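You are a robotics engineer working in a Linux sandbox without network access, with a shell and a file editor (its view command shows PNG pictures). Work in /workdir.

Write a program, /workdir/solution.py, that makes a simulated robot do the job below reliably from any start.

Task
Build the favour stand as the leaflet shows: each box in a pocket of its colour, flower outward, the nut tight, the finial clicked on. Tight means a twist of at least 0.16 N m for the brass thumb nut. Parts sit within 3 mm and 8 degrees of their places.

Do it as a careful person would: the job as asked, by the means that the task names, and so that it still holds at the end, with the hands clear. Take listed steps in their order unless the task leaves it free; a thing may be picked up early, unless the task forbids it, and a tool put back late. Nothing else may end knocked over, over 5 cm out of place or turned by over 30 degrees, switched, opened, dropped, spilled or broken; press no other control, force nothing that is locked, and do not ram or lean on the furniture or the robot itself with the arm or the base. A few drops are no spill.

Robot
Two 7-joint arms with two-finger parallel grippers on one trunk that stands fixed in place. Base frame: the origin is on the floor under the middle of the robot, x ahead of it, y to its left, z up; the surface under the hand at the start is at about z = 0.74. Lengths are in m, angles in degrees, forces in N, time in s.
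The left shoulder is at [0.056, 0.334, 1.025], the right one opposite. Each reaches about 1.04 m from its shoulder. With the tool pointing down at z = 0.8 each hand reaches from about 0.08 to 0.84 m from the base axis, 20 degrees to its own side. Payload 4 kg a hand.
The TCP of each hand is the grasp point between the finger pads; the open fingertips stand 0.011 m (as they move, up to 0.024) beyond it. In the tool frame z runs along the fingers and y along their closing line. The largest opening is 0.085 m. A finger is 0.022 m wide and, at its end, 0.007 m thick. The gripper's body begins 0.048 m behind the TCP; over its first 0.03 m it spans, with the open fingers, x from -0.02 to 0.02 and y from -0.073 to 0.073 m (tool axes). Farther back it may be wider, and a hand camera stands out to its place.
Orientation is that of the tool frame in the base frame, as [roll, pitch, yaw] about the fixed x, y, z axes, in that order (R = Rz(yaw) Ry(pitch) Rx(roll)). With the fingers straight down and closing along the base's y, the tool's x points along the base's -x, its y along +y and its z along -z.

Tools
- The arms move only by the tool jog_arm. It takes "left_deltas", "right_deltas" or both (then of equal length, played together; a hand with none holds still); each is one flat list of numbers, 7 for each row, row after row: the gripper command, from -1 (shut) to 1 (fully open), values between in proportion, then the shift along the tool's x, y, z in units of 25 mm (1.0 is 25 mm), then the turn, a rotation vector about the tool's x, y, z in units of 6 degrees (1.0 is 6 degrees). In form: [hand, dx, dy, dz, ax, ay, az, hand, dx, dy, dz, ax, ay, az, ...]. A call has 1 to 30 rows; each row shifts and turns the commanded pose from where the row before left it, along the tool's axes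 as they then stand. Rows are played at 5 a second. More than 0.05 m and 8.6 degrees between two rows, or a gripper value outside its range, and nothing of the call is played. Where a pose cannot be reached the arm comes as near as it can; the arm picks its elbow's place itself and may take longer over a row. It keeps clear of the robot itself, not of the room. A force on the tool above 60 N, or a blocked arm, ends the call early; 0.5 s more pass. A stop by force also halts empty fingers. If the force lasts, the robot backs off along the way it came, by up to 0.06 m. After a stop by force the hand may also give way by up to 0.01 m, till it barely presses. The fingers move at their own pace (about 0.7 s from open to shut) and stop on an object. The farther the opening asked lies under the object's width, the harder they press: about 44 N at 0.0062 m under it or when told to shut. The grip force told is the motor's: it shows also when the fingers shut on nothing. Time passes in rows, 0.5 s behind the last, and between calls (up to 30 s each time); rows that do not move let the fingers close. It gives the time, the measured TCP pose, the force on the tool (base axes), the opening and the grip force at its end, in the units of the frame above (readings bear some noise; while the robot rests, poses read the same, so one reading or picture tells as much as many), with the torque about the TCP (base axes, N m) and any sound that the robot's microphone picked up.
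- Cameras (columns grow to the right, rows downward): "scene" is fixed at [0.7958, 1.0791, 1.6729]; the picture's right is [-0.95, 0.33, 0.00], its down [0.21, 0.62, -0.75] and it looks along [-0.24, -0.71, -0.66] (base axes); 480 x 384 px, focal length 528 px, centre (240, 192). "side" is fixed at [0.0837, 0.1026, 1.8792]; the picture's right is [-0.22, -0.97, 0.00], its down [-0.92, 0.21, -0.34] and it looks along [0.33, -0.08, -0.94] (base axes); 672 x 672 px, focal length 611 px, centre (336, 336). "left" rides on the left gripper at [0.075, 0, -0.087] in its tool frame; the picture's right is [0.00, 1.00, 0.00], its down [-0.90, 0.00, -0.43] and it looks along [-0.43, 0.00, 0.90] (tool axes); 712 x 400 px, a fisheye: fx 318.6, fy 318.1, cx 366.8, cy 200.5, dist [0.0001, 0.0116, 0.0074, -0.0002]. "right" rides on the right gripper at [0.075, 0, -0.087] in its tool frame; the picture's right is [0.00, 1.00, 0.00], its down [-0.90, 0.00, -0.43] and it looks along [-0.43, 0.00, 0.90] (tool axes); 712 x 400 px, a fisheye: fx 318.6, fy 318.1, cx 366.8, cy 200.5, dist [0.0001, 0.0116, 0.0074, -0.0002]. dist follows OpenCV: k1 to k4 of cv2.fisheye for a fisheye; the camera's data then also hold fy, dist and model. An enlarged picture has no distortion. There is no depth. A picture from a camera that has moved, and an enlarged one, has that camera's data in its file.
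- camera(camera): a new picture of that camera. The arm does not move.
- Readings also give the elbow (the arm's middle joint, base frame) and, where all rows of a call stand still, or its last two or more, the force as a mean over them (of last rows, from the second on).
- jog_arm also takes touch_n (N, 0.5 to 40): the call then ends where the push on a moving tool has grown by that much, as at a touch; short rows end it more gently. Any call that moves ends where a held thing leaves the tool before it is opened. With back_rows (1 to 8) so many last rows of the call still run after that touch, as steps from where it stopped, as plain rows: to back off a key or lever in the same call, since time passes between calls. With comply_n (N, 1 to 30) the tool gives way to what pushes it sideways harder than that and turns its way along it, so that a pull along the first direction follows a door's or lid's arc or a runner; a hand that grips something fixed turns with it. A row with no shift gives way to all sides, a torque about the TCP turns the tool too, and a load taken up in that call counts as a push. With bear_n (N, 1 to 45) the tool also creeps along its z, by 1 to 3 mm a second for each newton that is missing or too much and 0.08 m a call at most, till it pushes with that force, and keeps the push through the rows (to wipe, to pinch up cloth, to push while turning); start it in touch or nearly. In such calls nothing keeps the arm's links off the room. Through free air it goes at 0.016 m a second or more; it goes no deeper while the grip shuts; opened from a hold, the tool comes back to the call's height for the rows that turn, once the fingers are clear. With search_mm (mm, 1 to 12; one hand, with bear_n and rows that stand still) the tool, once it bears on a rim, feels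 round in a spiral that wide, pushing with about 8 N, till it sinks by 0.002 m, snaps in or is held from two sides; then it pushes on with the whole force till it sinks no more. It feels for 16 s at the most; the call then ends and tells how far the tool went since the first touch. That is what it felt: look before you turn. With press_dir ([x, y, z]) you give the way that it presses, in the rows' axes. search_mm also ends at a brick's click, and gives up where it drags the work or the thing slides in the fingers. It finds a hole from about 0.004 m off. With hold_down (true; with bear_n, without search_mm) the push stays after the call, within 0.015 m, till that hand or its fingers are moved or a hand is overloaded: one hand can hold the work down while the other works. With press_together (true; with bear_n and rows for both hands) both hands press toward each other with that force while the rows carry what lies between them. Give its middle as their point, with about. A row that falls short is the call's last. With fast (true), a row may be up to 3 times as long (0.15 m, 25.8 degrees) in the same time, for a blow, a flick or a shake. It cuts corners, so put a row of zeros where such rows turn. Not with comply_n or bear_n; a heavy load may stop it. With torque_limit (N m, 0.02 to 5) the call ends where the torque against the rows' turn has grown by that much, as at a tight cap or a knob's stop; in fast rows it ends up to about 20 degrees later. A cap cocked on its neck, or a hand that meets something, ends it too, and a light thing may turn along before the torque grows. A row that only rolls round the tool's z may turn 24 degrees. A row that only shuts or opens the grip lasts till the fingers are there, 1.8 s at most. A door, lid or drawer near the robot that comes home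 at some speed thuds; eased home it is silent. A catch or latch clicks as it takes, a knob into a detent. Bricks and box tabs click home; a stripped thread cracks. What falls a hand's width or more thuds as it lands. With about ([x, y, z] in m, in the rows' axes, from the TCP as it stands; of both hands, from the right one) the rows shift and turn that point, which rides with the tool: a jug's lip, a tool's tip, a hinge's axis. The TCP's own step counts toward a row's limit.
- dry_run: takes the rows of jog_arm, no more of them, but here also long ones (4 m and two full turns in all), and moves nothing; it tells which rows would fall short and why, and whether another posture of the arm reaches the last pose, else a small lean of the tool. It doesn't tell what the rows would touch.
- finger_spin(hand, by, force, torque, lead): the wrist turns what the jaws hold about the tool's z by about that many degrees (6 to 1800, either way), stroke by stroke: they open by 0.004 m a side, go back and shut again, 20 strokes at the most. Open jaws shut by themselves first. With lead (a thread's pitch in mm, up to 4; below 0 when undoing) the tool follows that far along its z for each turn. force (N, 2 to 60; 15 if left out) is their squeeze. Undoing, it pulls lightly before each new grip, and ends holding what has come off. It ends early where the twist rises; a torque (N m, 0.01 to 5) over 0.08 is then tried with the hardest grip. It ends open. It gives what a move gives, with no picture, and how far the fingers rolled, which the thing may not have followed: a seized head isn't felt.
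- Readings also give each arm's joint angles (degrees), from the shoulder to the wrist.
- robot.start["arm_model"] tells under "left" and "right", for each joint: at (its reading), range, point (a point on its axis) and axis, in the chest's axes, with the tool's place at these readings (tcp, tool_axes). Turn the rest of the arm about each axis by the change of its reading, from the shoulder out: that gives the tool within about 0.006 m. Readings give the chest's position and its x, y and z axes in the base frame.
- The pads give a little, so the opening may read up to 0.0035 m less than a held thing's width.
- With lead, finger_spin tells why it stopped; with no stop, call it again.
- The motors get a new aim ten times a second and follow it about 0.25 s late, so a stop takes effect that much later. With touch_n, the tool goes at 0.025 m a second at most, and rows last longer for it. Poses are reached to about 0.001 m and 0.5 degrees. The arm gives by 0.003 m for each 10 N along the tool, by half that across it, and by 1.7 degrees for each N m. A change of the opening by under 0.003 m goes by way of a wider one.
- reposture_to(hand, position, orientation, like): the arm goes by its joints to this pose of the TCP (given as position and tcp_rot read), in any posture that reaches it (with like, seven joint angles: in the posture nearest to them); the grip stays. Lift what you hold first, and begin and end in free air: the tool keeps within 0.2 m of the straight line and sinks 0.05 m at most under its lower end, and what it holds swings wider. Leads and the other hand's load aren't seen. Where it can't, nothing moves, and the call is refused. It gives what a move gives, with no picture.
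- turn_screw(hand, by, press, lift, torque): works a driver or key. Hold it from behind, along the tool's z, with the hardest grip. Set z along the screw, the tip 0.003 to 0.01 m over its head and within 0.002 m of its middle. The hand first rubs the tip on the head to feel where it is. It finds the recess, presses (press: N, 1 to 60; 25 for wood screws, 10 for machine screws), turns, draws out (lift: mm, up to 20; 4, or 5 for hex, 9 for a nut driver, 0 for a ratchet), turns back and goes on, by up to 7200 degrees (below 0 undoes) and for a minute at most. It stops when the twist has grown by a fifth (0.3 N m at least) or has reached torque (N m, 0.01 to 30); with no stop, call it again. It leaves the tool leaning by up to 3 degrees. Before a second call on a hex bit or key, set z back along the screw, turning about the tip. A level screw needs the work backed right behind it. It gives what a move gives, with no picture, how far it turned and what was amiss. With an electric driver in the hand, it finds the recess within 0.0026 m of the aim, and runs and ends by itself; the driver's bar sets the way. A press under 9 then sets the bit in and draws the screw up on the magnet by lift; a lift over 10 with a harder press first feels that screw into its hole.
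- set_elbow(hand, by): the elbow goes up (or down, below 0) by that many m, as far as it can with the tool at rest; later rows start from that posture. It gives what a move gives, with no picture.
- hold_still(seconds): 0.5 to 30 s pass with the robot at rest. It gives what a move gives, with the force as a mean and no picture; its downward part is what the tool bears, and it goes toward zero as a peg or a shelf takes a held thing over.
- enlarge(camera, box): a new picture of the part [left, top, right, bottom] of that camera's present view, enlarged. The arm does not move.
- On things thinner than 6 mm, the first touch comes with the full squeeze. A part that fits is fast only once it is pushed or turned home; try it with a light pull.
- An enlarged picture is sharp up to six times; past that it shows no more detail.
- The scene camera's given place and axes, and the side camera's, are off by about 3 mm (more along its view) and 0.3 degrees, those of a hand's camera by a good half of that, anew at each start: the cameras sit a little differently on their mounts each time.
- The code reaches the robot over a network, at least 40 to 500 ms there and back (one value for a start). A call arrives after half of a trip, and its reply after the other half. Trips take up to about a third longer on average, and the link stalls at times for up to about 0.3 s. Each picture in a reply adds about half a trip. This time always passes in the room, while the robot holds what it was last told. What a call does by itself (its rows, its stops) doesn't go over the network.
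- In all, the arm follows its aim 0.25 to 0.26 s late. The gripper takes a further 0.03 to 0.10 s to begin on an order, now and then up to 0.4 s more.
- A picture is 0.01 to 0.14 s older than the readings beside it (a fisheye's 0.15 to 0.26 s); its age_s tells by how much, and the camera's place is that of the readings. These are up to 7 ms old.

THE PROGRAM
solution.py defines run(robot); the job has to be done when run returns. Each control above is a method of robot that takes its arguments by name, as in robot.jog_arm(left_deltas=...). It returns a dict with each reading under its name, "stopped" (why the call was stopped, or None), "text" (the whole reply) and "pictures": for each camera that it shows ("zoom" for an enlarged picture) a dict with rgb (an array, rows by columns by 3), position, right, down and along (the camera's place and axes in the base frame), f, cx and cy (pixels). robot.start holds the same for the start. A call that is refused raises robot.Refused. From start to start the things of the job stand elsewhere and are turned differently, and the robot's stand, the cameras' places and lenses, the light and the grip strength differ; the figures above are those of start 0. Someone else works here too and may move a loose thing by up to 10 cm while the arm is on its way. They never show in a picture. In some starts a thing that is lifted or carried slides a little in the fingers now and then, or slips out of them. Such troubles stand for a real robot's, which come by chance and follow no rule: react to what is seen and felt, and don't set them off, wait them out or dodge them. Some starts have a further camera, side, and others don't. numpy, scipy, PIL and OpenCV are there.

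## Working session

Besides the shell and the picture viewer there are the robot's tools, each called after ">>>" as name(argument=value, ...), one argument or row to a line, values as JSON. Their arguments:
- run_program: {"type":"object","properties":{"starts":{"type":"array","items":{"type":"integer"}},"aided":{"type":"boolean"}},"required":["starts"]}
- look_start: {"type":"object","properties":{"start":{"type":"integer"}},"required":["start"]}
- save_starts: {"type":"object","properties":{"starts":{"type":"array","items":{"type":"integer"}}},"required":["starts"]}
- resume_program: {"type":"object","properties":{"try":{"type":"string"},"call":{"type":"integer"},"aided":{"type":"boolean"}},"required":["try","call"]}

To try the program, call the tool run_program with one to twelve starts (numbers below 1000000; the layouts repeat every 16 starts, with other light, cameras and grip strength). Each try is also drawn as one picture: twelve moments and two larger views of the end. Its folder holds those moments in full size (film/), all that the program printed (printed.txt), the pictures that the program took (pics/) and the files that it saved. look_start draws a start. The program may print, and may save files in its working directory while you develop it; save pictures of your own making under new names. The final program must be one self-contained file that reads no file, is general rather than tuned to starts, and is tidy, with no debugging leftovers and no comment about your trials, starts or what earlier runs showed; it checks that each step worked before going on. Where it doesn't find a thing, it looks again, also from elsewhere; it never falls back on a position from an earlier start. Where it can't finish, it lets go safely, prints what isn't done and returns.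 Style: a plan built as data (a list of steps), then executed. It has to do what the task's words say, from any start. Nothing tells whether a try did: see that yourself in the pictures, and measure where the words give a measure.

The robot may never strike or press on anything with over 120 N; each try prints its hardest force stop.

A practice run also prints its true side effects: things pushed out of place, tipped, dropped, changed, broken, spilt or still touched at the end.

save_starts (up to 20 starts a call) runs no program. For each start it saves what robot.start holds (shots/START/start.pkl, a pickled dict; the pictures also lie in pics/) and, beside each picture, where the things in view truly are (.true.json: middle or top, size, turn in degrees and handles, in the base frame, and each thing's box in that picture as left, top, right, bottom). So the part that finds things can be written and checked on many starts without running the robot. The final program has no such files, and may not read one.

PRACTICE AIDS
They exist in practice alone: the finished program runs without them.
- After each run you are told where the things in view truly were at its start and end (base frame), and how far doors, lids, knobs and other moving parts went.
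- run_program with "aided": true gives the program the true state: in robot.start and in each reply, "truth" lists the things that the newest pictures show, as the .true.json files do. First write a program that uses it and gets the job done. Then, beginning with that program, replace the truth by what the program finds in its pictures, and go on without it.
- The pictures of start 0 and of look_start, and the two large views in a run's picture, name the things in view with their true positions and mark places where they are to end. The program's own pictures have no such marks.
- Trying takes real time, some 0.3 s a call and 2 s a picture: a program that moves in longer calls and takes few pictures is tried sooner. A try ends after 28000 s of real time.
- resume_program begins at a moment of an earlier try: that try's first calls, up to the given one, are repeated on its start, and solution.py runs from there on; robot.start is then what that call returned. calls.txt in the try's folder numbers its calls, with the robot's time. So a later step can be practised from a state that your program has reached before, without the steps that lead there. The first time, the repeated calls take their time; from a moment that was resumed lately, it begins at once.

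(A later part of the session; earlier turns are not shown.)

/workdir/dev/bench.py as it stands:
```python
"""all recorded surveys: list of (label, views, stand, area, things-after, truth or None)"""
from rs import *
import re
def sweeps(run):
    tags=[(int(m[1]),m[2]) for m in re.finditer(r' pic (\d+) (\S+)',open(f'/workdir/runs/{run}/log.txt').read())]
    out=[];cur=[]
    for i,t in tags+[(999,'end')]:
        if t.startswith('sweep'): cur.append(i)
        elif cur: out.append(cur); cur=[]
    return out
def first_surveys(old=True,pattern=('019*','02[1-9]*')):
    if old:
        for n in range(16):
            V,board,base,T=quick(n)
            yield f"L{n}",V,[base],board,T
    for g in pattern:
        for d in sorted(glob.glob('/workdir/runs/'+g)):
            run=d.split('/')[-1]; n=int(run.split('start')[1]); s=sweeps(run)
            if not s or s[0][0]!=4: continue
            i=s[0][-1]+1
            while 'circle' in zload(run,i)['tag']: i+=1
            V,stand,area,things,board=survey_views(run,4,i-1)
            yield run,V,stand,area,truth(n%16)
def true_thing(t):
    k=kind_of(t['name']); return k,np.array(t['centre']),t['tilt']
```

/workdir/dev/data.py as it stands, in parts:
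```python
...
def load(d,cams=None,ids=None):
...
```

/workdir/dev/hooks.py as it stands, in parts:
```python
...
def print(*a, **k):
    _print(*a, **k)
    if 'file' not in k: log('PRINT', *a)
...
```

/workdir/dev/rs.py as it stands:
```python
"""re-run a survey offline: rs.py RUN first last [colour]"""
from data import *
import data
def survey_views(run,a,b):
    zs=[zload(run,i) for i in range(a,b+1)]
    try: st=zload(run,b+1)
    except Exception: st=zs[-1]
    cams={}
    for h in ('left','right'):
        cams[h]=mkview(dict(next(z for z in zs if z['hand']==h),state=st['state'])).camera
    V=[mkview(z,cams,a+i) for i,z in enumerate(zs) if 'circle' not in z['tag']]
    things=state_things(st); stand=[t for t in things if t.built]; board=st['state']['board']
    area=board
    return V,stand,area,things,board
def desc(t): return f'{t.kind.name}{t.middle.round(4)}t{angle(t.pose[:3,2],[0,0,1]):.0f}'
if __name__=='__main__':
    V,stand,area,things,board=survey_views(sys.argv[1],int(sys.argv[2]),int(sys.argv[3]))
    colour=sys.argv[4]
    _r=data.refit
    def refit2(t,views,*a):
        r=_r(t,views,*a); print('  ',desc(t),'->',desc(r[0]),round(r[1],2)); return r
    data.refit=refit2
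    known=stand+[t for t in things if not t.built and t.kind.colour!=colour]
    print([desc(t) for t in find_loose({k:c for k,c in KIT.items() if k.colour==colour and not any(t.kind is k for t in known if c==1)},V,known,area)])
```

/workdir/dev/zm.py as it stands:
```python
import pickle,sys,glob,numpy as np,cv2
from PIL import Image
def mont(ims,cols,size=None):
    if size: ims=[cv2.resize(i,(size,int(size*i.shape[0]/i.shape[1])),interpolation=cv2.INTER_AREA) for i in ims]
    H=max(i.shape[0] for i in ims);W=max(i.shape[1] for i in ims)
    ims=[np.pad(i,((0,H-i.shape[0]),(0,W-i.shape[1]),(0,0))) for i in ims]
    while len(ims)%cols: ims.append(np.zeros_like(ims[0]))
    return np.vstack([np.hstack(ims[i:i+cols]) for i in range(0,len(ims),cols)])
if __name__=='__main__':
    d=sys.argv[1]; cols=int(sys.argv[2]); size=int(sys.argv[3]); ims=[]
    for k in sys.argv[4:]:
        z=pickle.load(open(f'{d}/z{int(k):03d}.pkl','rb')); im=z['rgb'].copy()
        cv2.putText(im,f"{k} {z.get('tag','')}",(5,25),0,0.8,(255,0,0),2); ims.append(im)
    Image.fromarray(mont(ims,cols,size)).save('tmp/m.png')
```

View /workdir/tmp/m.png

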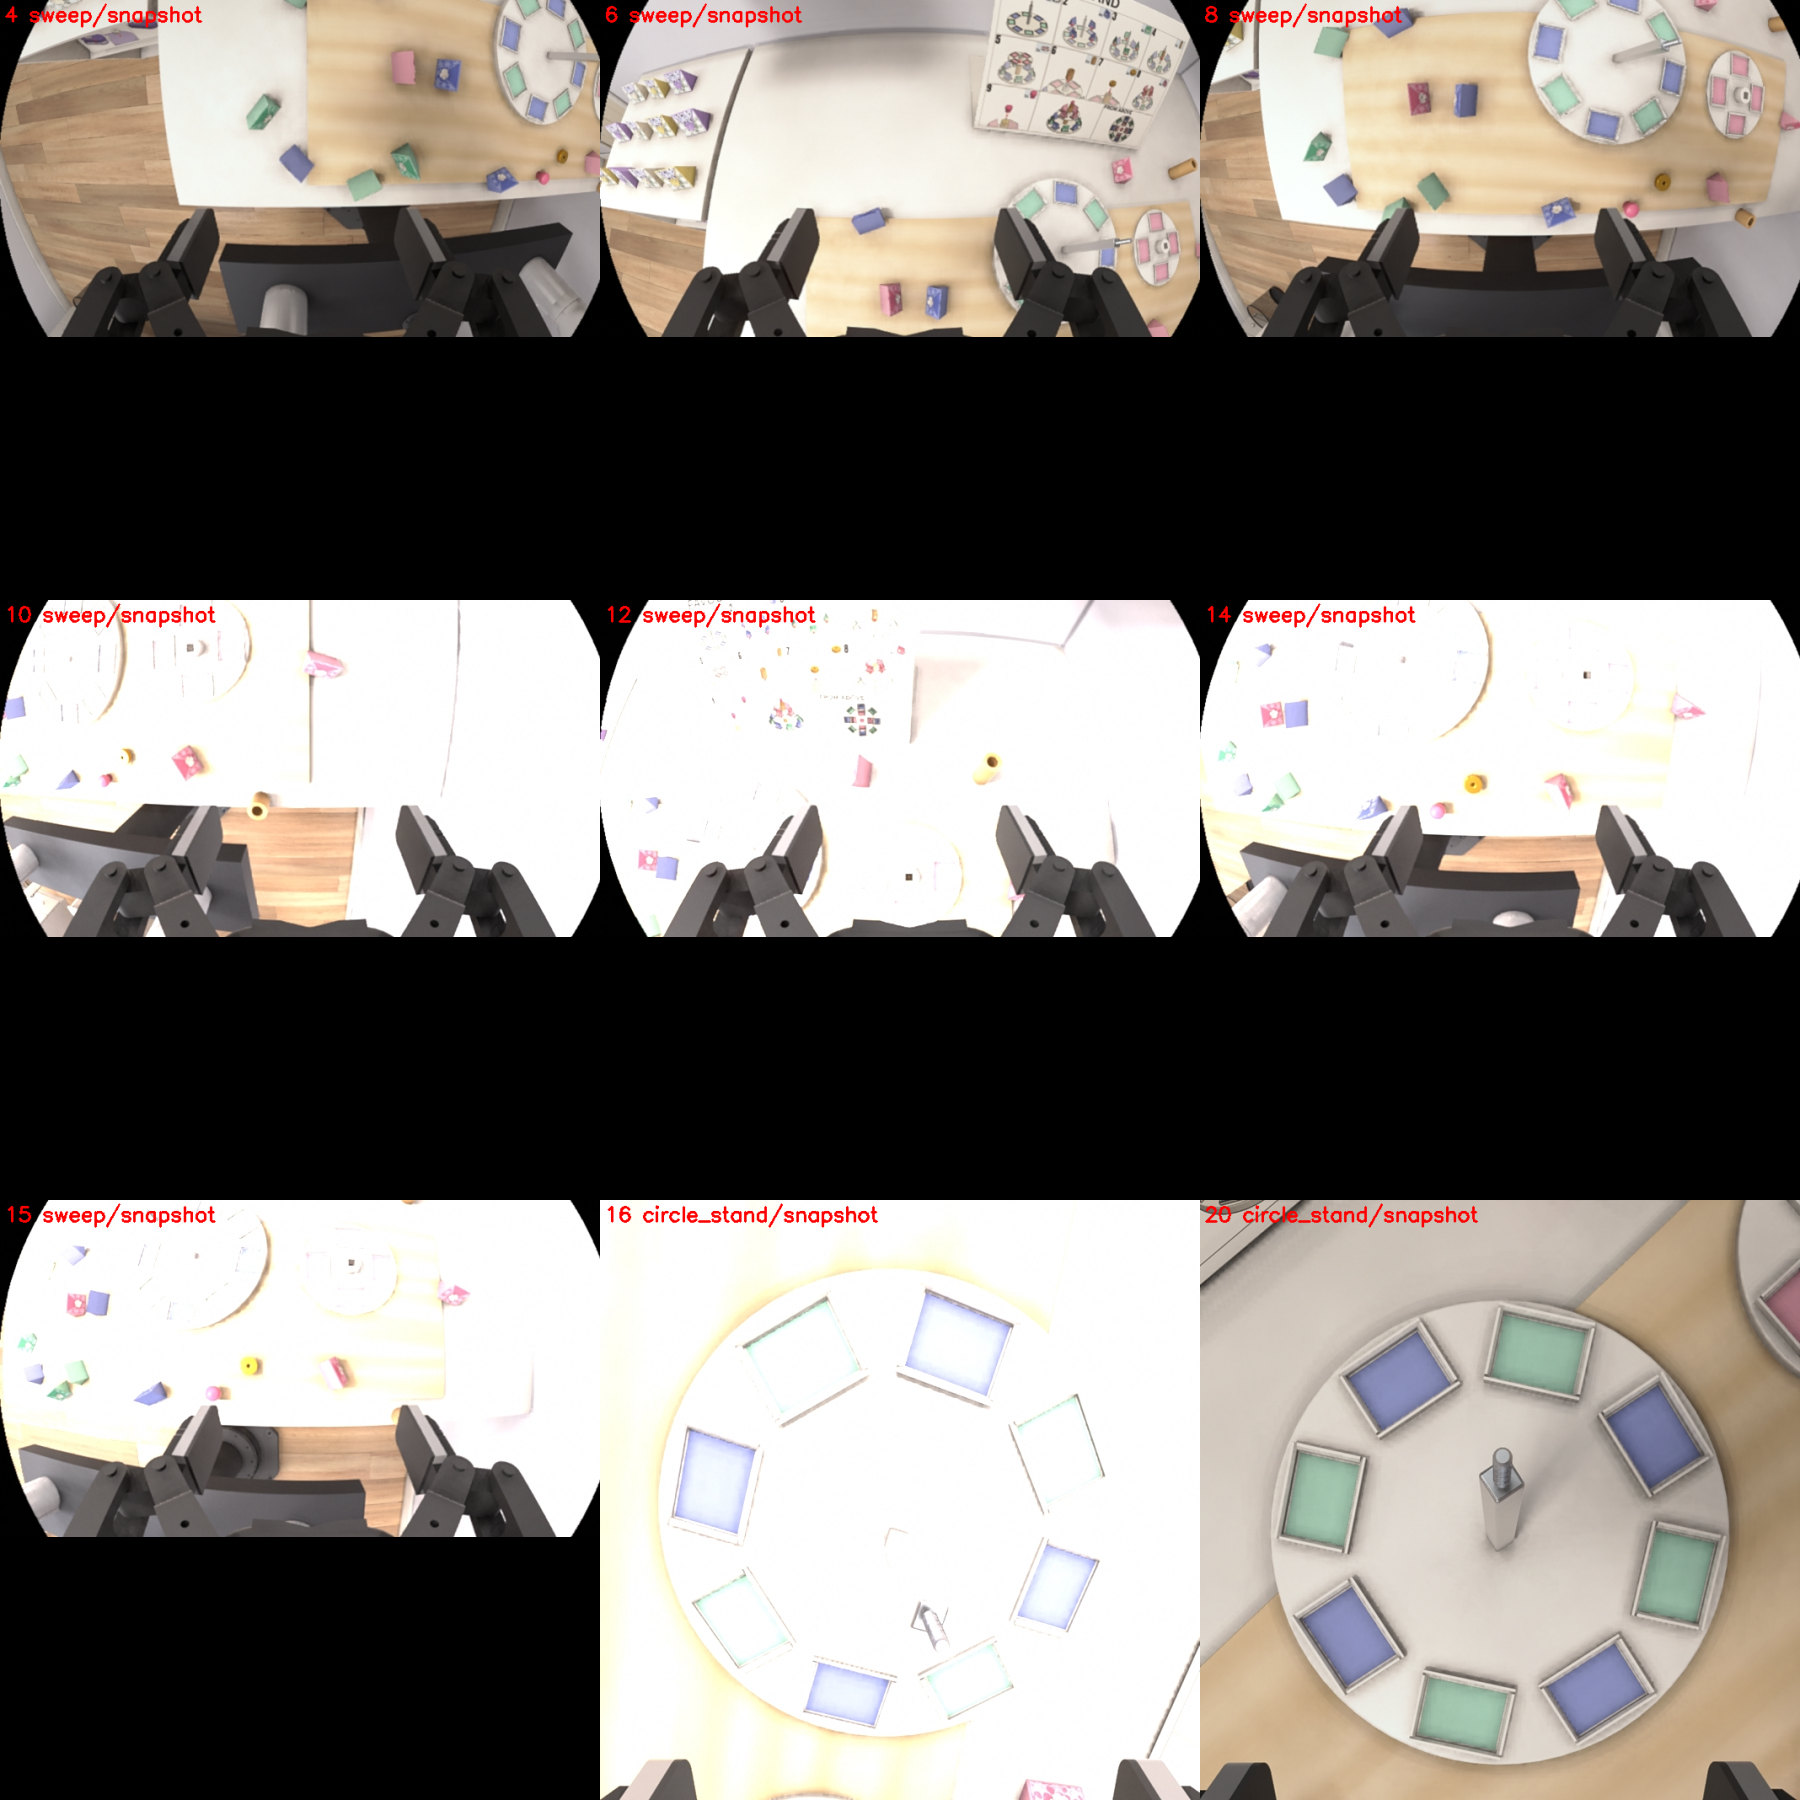

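```bash
cd /workdir; dev/py dev/zm.py runs/028_start43 3 600 46 83 120 157 158 159 160 161 198; dev/lg 028_start43 280 300 | cut -c1-170;  dev/lg 028_start43 1005 1045 | cut -c1-170
```

```text
284 fit blue box 1 [46] d [1.84,-0.68,-0.19] [-1.8,3.2,1.1] sup 0.87 28
284 fit blue box 1 [46] d [-0.29,-0.23,-0.02] [-0.0,0.0,-1.4] sup 0.77 28
284 EXAMINE True blue box[0.3436,-0.0785,0.7707]t3.7y113
291 PICK_UP 
291 LOOKOUT [0.035,0.0,0.01]
299 PRINT Looking again: the blue box has left the fingers.
1009 fit blue box 1 [157] d [-2.65,-0.19,-0.2] [-0.6,-1.0,-3.5] sup 0.68 16
1009 EXAMINE True blue box[0.4818,-0.1226,0.7882]t1.5y-128
1016 PICK_UP 
1016 LOOKOUT [0.0,0.0,0.0]
1026 fit base 1 [158] d [-0.46,0.42,-0.0] [0.0,-0.0,0.2] sup 0.55 14
1026 hand blue box 159 [-1.0,0.3,1.2] [-0.2,3.0,-0.3] sup 1.0
1033 LOWER True err [-0.28,0.45,0.44]
1033 SEAT_LOAD True
1035 fit blue box 1 [160] d [0.86,0.23,-0.35] [-0.5,-0.1,0.1] sup 0.95 20
1035 CONFIRM blue box[0.6894,-0.1752,0.7846]t0.6y80 misfit [0.9,0.5]
1035 CHOOSE right blue box[0.5203,0.0657,0.7712]t0.0y175 grasp 12 cost 3.0 open 0.062 -> [0.486,-0.14,0.762] True
1042 PRINT Looking again: a blue box is not where it was.
```

View /workdir/tmp/m.png

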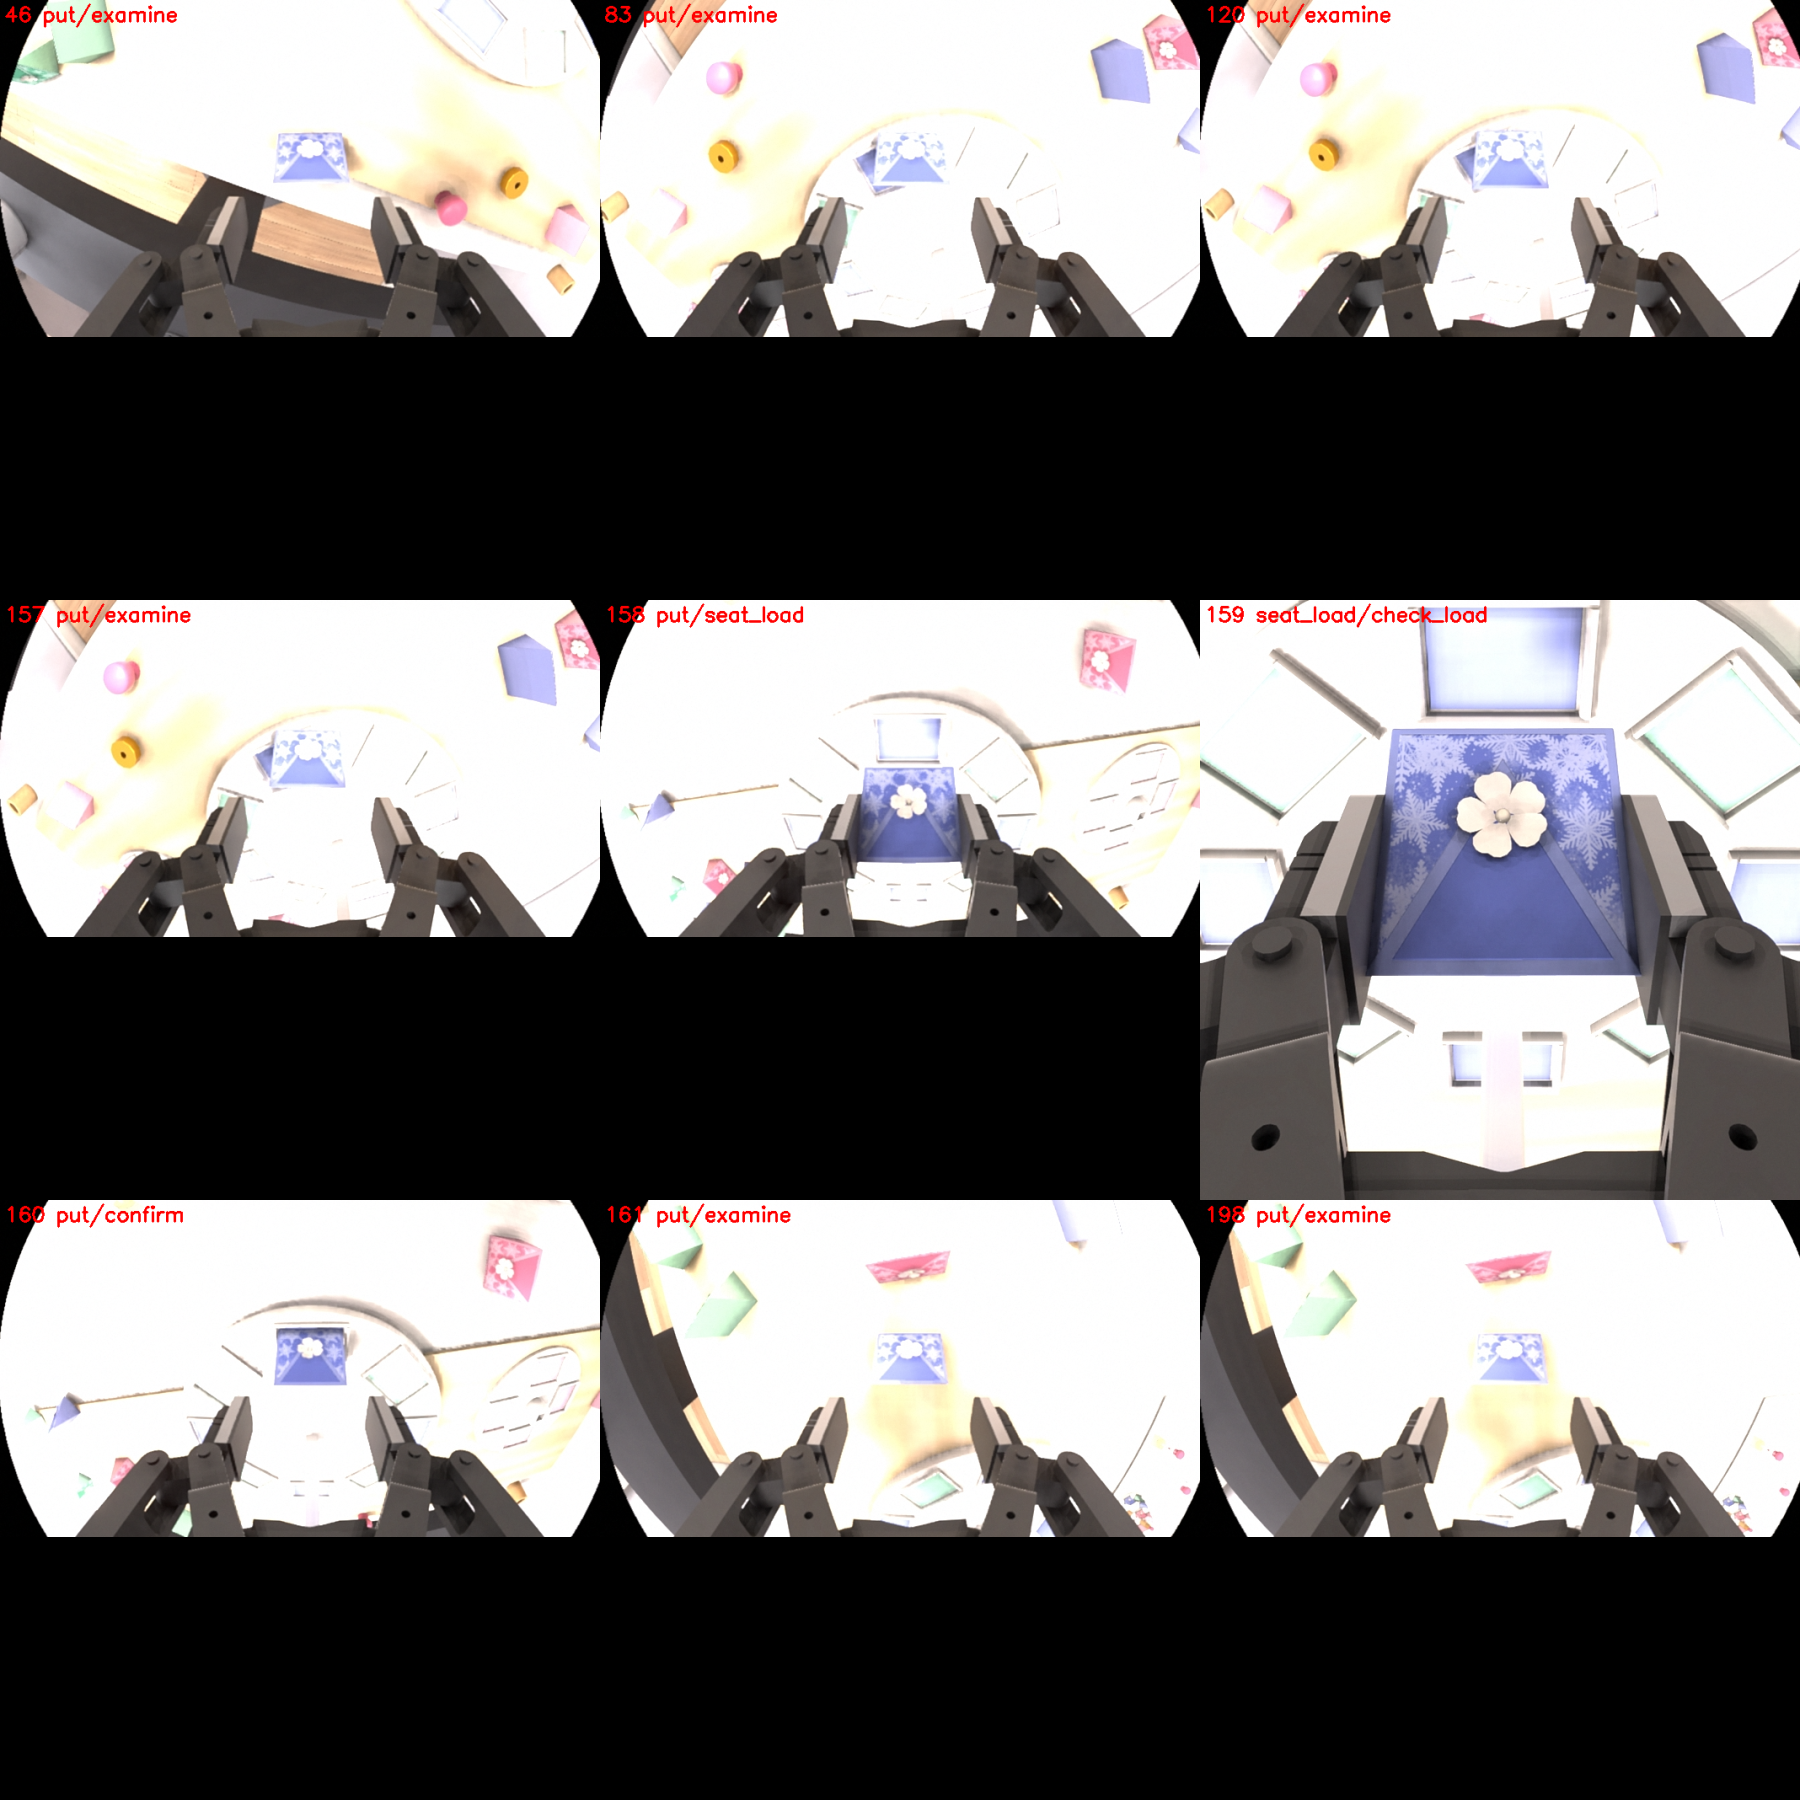

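```bash
cd /workdir; cat > tmp/x1.py <<'E'
import pickle,glob,numpy as np
from PIL import Image
rows=[]
for f in sorted(glob.glob('shots/*/start.pkl'),key=lambda s:int(s.split('/')[1])):
    s=pickle.load(open(f,'rb'))
    r=[]
    for c in ('left','right'):
        im=s['pictures'][c]['rgb']; r.append(((im.min(2)>248).mean(), np.median(im[40:200,200:500])))
    rows.append((f.split('/')[1],r))
rows.sort(key=lambda r:-max(r[1][0][0],r[1][1][0]))
for n,r in rows[:14]: print(n,np.round(r,2).tolist())
print(len(rows))
E
dev/py tmp/x1.py; dev/py dev/zm.py runs/028_start43 3 600 0 1 2 3 13 11; cat dev/sb.py; cat dev/resume.py
```

```text
1048 [[0.0, 165.0], [0.29, 242.0]]
1034 [[0.0, 177.0], [0.28, 233.0]]
1005 [[0.26, 217.0], [0.0, 173.0]]
1042 [[0.25, 253.0], [0.0, 180.0]]
1021 [[0.22, 221.0], [0.0, 131.0]]
1004 [[0.19, 212.0], [0.0, 170.0]]
1053 [[0.19, 230.0], [0.0, 160.0]]
9 [[0.18, 213.0], [0.0, 185.0]]
16 [[0.17, 214.0], [0.01, 181.0]]
1078 [[0.16, 228.0], [0.04, 169.0]]
1074 [[0.15, 195.0], [0.0, 180.0]]
1059 [[0.14, 253.0], [0.0, 199.0]]
1047 [[0.14, 214.0], [0.05, 201.0]]
1069 [[0.13, 231.0], [0.0, 170.0]]
112
"""survey benchmark"""
from bench import *
pats=sys.argv[1:] or ['old','019*','02[1-9]*','03*']
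for label,V,stand,board,T in first_surveys('old' in pats,[p for p in pats if p!='old']):
    t0=time.time(); th=find_parts(V,stand,board)
    print(label,len(th),f'{time.time()-t0:.0f}s',compare(stand+th,T),flush=True)
#!/usr/bin/env python
# resume.py RUN ZID : builds solution.py that continues from the state saved with that picture; prints the call
import pickle,sys,base64,zlib,subprocess,numpy as np
d,i=sys.argv[1],int(sys.argv[2])
z=pickle.load(open(f'/workdir/runs/{d}/z{i:03d}.pkl','rb'))
n=int(d.split('start')[1].split('_')[0])
try: start=pickle.load(open(f'/workdir/runs/{d}/start.pkl','rb'))
except FileNotFoundError: start=pickle.load(open(f'/workdir/shots/{n}/start.pkl','rb'))
start['pictures']={h:dict(start['pictures'][h],rgb=np.zeros_like(start['pictures'][h]['rgb'])) for h in ('left','right')}
blob=base64.b64encode(zlib.compress(pickle.dumps((start,z['state'],z['call'])))).decode()
open('/workdir/tmp/extra.py','w').write(f'''
import base64 as _b, zlib as _z
_START, _ST, _CALLS[0] = _pk.loads(_z.decompress(_b.b64decode("{blob}")))
_N[0] = 200
_init3 = Job.__init__
def _init4(self, robot):
    class R: start = _START
    _init3(self, R); self.link.robot = robot
    self.link.readings.update(robot.start); self.link.readings.update(robot.hold_still(seconds=0.5))
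    K = {{k.name: k for k in KIT}}
    self.things = [Thing(K[n], p, b) for n, p, b in _ST['things']]
    self.board, self.room, self.twist, self.up_to_date = _ST['board'], [Solid(c) for c in _ST['room']], _ST['twist'], True
    for a in self.arms:
        s = _ST['arms'][a.name]; a.camera.mount, a.camera.white, a.hold, a.opening, a.parked = s['mount'], s['white'], s['hold'], s['opening'], s['parked']
        a.load = None if s['load'] is None else self.things[s['load']]; a.aim = a.pose
        self.parking_room[a.name] = a.solids if a.parked else []
Job.__init__ = _init4
''')
subprocess.run(['/workdir/dev/build.sh','dev','tmp/extra.py']); print('call',z['call'],z['tag'])
```

View /workdir/tmp/m.png

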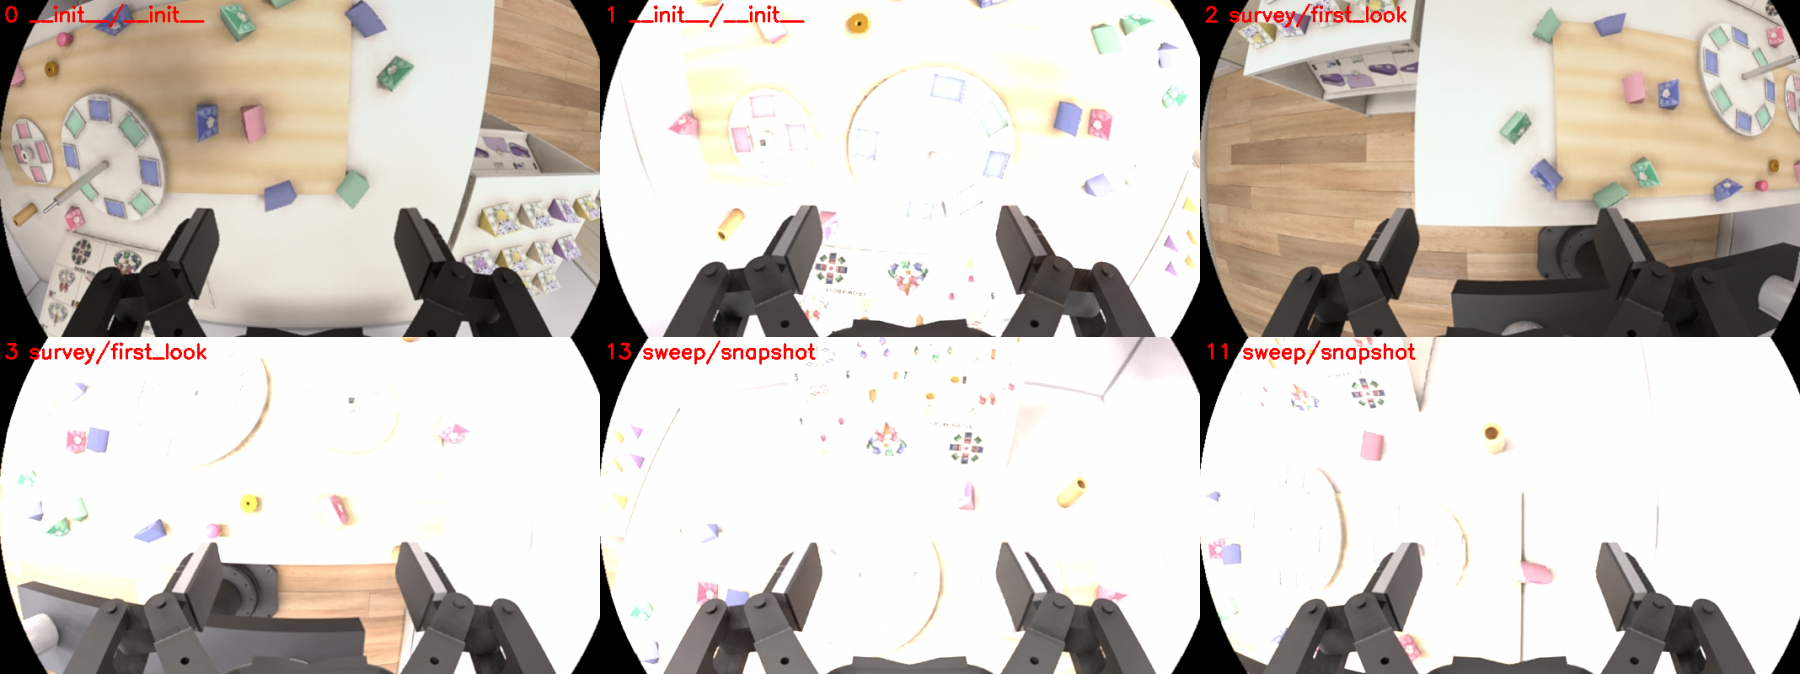

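```bash
cd /workdir; cat dev/bench.py 2>/dev/null || cat tmp/bench.py; cat dev/data.py; cat dev/hooks.py | head -100
```

```text
"""all recorded surveys: list of (label, views, stand, area, things-after, truth or None)"""
from rs import *
import re
def sweeps(run):
    tags=[(int(m[1]),m[2]) for m in re.finditer(r' pic (\d+) (\S+)',open(f'/workdir/runs/{run}/log.txt').read())]
    out=[];cur=[]
    for i,t in tags+[(999,'end')]:
        if t.startswith('sweep'): cur.append(i)
        elif cur: out.append(cur); cur=[]
    return out
def first_surveys(old=True,pattern=('019*','02[1-9]*')):
    if old:
        for n in range(16):
            V,board,base,T=quick(n)
            yield f"L{n}",V,[base],board,T
    for g in pattern:
        for d in sorted(glob.glob('/workdir/runs/'+g)):
            run=d.split('/')[-1]; n=int(run.split('start')[1]); s=sweeps(run)
            if not s or s[0][0]!=4: continue
            i=s[0][-1]+1
            while 'circle' in zload(run,i)['tag']: i+=1
            V,stand,area,things,board=survey_views(run,4,i-1)
            yield run,V,stand,area,truth(n%16)
def true_thing(t):
    k=kind_of(t['name']); return k,np.array(t['centre']),t['tilt']
import sys,pickle,glob,time,json; sys.path.insert(0,'/workdir/dev')
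from vz import *
for f in sorted(glob.glob('/workdir/src/[1-6]*.py')): exec(compile(open(f).read(),f,'exec'))
KINDS={k.name:k for k in KIT}
import os
def zload(d,i): return dict(pickle.load(open(f'/workdir/runs/{d}/z{i:03d}.pkl','rb')),run=d)
def newcam(mount,white): c=Camera.__new__(Camera); c.mount=mount; c.white=white; return c
def recal(run):
    """new-style cameras and base for an old run"""
    f=f'/workdir/tmp/cal/{run}.pkl'
    if not os.path.exists(f):
        Z=[zload(run,i) for i in range(23) if os.path.exists(f'/workdir/runs/{run}/z{i:03d}.pkl')]
        cams={z['hand']:Camera(z,z['tcp']) for z in Z[:2]}
        V=[mkview(z,cams) for z in Z[2:] if 'sweep' in z['tag'] or 'circle' in z['tag'] or 'survey' in z['tag']]
        wide=[v for v in V if 'circle' not in v.tag]
        for h in cams: balance_white([v for v in wide if v.hand==h])
        base=find_plate(BASE,wide,[],[BOARD_TOP]); base.pose[2,3]=BOARD_TOP; calibrate(base,V)
        pickle.dump(({h:(c.mount,c.white) for h,c in cams.items()},base.pose),open(f,'wb'))
    cams,base=pickle.load(open(f,'rb')); return {h:newcam(*c) for h,c in cams.items()},base
def mkview(z,cams=None,i=0):
    h=z['hand']
    if cams is None:
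        a=z['state']['arms'][h]
        if norm(a['mount'][:3,3])>0.05: c=newcam(a['mount'],a['white'])
        elif os.path.exists(f"/workdir/runs/{z['run']}/z000.pkl"): c=recal(z['run'])[0][h]
        else: c=newcam(Camera(z,z['tcp']).mount@a['mount'],a['white'])
    else: c=cams[h]
    v=View(z,c,z['tcp'],[s.at(z['tcp']) for s in fingers(z['width'])]); v.tag=z['tag']; v.hand=h; v.id=i; return v
def state_things(z): return [Thing(KINDS[n],p,b) for n,p,b in z['state']['things']]
def load(d,cams=None,ids=None):
    cams=cams or {'left':Camera(),'right':Camera()}; V=[]; T={}
    for f in sorted(glob.glob(f'/workdir/runs/{d}/z*.pkl')):
        i=int(f[-7:-4])
        if ids is not None and i not in ids: continue
        z=pickle.load(open(f,'rb'))
        V.append(mkview(z,cams,i))
        for t in z.get('truth') or []: T[(t['name'],tuple(np.round(t['centre'],2)))]=t
    return V,list(T.values()),cams
def truth(layout):
    T={}
    for f in glob.glob(f'/workdir/shots/{layout}/pics/*.true.json')+glob.glob(f'/workdir/shots/{layout+16}/pics/*.true.json'):
        j=json.load(open(f))
        for t in (j if isinstance(j,list) else j['things']):
            if not any(o['name']==t['name'] and norm(np.subtract(o['centre'],t['centre']))<0.01 for o in T.values()): T[len(T)]=t
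    return list(T.values())
def survey_dir(n): return sorted(glob.glob(f'/workdir/runs/01[234]_start{n}'))[-1].split('/')[-1]
def prepared(n):
    """views of the first sweep, calibrated, with base and board"""
    V,T,cams=load(survey_dir(n),ids=range(18)); wide=[v for v in V if 'circle' not in v.tag][:12]; close=[v for v in V if 'circle' in v.tag]
    for h in cams: balance_white([v for v in wide if v.hand==h])
    board=find_board(wide); base=find_plate(BASE,wide,[],[BOARD_TOP]); base.built=True
    calibrate(base,wide+close)
    return wide,close,board,base,truth(n)
def kind_of(name):
    return next(k for k in KIT if all(w in name for w in k.name.split()))
def draw(v,things,im=None,col=(0,255,0),scale=1):
    im=cv2.resize(v.picture['rgb'],None,fx=scale,fy=scale,interpolation=cv2.INTER_CUBIC) if im is None else im
    for t in things:
        for e in t.kind.edges(apply(inv(t.pose),v.eye)):
            for p in (v.project(apply(t.pose,e.points))+0.5)*scale-0.5 if len(e.points) else []:
                if abs(p).max()<9999: cv2.circle(im,tuple((p*16).astype(int)),14,col,-1,cv2.LINE_AA,4)
        if isinstance(t.kind,Box):
            p=(v.project(apply(t.pose@Box.flower,[0,0,0.002]))+0.5)*scale
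            if abs(p).max()<9999: cv2.circle(im,tuple(p.astype(int)),2,(255,0,0),-1)
    return im
def compare(things,T,quiet=False):
    out=[]; used=set()
    for t in T:
        k=kind_of(t['name']); c=np.array(t['centre'])
        m=min([x for x in things if x.kind is k],key=lambda x:norm(x.middle-c),default=None)
        if m is None or norm(m.middle-c)>0.02: out.append(f'MISS {k.name} {c}'); continue
        used.add(id(m)); tilt=angle(m.pose[:3,2],[0,0,1]); e=(m.middle-c)*1e3; s=''
        if not isinstance(k,(Box,Plate)): tilt=min(tilt,180-tilt)
        if isinstance(k,Box): dy=(np.degrees(np.arctan2(m.pose[1,1],m.pose[0,1]))-t['yaw']+180)%360-180
        elif isinstance(k,Plate): dy=(np.degrees(np.arctan2(m.pose[1,0],m.pose[0,0]))-t['yaw']+45)%90-45
        else: dy=0
        lim=6 if t['tilt'] else 2.5
        if norm(e)>lim or abs(dy)>(8 if t['tilt'] else 4) or abs(tilt-t['tilt'])>4: out.append(f"{k.name}{c[:2]} e{e.round(1)} dyaw{dy:.0f} tilt{tilt:.0f}/{t['tilt']}")
    for x in things:
        if id(x) not in used: out.append(f"{x.kind.name} {x.middle.round(4)} t{angle(x.pose[:3,2],[0,0,1]):.0f}")
    return out
def quick(n):
    P=pickle.load(open('/workdir/tmp/prep.pkl','rb'))[n]; run=survey_dir(n); cams={}
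    for i in range(12):
        z=zload(run,i); m,w=P['cams'][z['hand']]
        if z['hand'] not in cams: cams[z['hand']]=newcam(Camera(z,z['tcp']).mount@m,w)
    return [mkview(zload(run,i),cams,i) for i in range(12)],P['board'],Thing(BASE,P['base'],True),truth(n)
def drawm(v,t,solids=(),reach=0.001,im=None):
    im=v.picture['rgb'].copy() if im is None else im
    m=match_edges(t,v,list(solids),reach)
    if m:
        ok=(abs(m.offsets)<np.hypot(1.2*m.pixel,0.0007))*ramp(m.contrast,0.15,0.45)
        for p,q,o in zip(v.project(m.points),v.project(m.points+m.normals*m.offsets[:,None]),ok):
            col=(int(255*(1-o)),int(255*o),0)
            cv2.line(im,tuple(p.round().astype(int)),tuple(q.round().astype(int)),(0,0,255),1); cv2.circle(im,tuple(p.round().astype(int)),2,col,-1)
    return im


# ======================= DEV HOOKS (practice only) =======================
import pickle as _pk, time as _time, traceback as _tb, sys as _sys
_LOG = open('log.txt', 'w'); _N = [0]; _JOB = [None]
np.set_printoptions(precision=4, suppress=True, linewidth=200)
def log(*a):
    t = _JOB[0].link.readings['t'] if _JOB[0] else 0
    print(f'{t:.0f}', *a, file=_LOG, flush=True)
_print = print
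def print(*a, **k):
    _print(*a, **k)
    if 'file' not in k: log('PRINT', *a)
def _r(x, n=1): return np.round(np.asarray(x, float), n).tolist()
def _state():
    j = _JOB[0]
    return dict(things=[(t.kind.name, t.pose.copy(), t.built) for t in j.things], board=j.board, room=[s.corners for s in j.room], twist=j.twist,
                arms={a.name: dict(mount=a.camera.mount, white=a.camera.white, hold=a.hold, opening=a.opening, parked=a.parked,
                                   load=j.things.index(a.load) if a.load in j.things else None) for a in j.arms})
_call = Link.call; _CALLS = [0]
def _call2(self, control, **kw):
    try: r = _call(self, control, **kw)
    except self.robot.Refused as e:
        log('REFUSED', control, e); raise
    _CALLS[0] += 1
    if control not in ('camera', 'enlarge'):
        h = kw.get('hand') or ('left' if 'left_deltas' in kw else 'right')
        if control == 'hold_still': h = next((a.name for a in _JOB[0].arms if not a.parked), h)
        ex = {k: v for k, v in kw.items() if k in ('touch_n', 'bear_n', 'search_mm', 'torque_limit')}
        more = {k: v for k, v in r.items() if not k.startswith(('left', 'right', 'chest', 'stopped in')) and k not in ('t', 'text', 'pictures', 'truth', 'arm_model', 'stopped')}
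        err = _r((np.array(r[h + '_position']) - kw['position']) * 1e3) if 'position' in kw else ''
        dq = int(abs(np.array(r[h + '_joint angles']) - kw['like']).max()) if 'like' in kw else ''
        log('   .', _CALLS[0], control[:4], h[0], len(kw.get(h + '_deltas', [])) // 7 or '', ex or '', r[h + '_position'], err, dq, [int(q) for q in r[h + '_joint angles']], 'F', r[h + '_contact_force'], 'Tz', r[h + '_ft_torque'][2], 'w', r[h + '_gripper_width'], r[h + '_gripper_force'], (r['stopped'] or '')[:90], more or '')
    self.last_reply = r
    return r
Link.call = _call2
_view = Arm.view
def _view2(self, picture):
    v = _view(self, picture); v.id = _N[0]
    tag = [f.name for f in _tb.extract_stack() if f.name in vars(Job)][-2:]
    z = dict(picture, hand=self.name, tcp=self.pose, tag='/'.join(tag), width=self.width, call=_CALLS[0],
             truth=getattr(self.link, 'last_reply', self.link.readings).get('truth'), state=_state() if _JOB[0] else None)
    _pk.dump(z, open(f'z{_N[0]:03d}.pkl', 'wb')); _N[0] += 1
    log('   pic', v.id, z['tag'])
    return v
Arm.view = _view2
_init = Job.__init__
def _init2(self, robot):
    _pk.dump({k: v for k, v in robot.start.items()}, open('start.pkl', 'wb')); _init(self, robot); _JOB[0] = self
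Job.__init__ = _init2
def _desc(t): return f'{t.kind.name}{_r(t.middle, 4)}t{angle(t.pose[:3, 2], [0, 0, 1]):.1f}y{np.degrees(np.arctan2(t.pose[1, 1], t.pose[0, 1])):.0f}'
_fit = fit; _QUIET = [0]
def fit(things, views, others, axes, shifts, turns, reaches=COARSE):
    r = _fit(things, views, others, axes, shifts, turns, reaches)
    if not _QUIET[0]:
        d = inv(axes) @ r.motion @ axes
        log('   fit', things[0].kind.name, len(things), [v.id for v in views], 'd', _r(d[:3, 3] * 1e3, 2), _r(rotation_between(np.eye(4), d)), 'sup', round(r.support, 2), r.count)
    return r
_fh = find_in_hand
def find_in_hand(thing, tool, view, others):
    _QUIET[0] = 1; r = _fh(thing, tool, view, others); _QUIET[0] = 0
    pads = tool @ shift(z=0.012); m = inv(pads) @ r[0].pose @ inv(thing.pose) @ pads
    log('   hand', thing.kind.name, view.id, _r(m[:3, 3] * 1e3), _r(rotation_between(np.eye(4), m)), 'sup', round(r[1], 2)); return r
_fp = find_parts
def find_parts(*a):
    _QUIET[0] = 1; t0 = _time.process_time(); r = _fp(*a); _QUIET[0] = 0
    log('FOUND', len(r), f'cpu {_time.process_time() - t0:.1f}', ' '.join(_desc(t) for t in r)); return r
def _wrap(name, show=lambda self, a, r: ''):
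    f = getattr(Job, name)
    def g(self, *a, **k):
        t0 = _time.process_time(); r = f(self, *a, **k); log(name.upper(), f'cpu {_time.process_time() - t0:.1f}', show(self, a, r)); return r
    setattr(Job, name, g)
_wrap('choose', lambda s, a, r: f'{r[0].arm.name} {_desc(r[0].thing)} grasp {[id(g) for g in r[0].thing.kind.grasps+r[0].thing.kind.rough_grasps].index(id(r[0].grasp))} cost {r[0].cost:.1f} open {r[0].opening} -> {_r(r[1][:3, 3], 3)} {r[2]}')
_wrap('examine', lambda s, a, r: f'{bool(r)} {_desc(a[0].thing)}')
_wrap('pick_up')
_wrap('lookout', lambda s, a, r: f'{_r((r.pose - a[1].pose)[:3, 3], 3)}')
_wrap('seat_load', lambda s, a, r: f'{r}')
_wrap('lower', lambda s, a, r: f'{r} err {_r((a[0].load.pose - a[2])[:3, 3] * 1e3, 2)}')
_wrap('confirm', lambda s, a, r: f'{_desc(a[1])} misfit {_r(min(misfit(a[1], s.built(a[2].parent)[0].pose @ x) for x in a[2].seats) * np.array([1e3, 1]))}')
_wrap('set_aside')
_run = run
def run(robot):
    try: _run(robot)
    except Exception:
        log('CRASH', _tb.format_exc()); _print('CRASH', _tb.format_exc()[-400:])
    if _JOB[0]: log('END', ' '.join(_desc(t) for t in _JOB[0].things))
PATIENCE = 4
```

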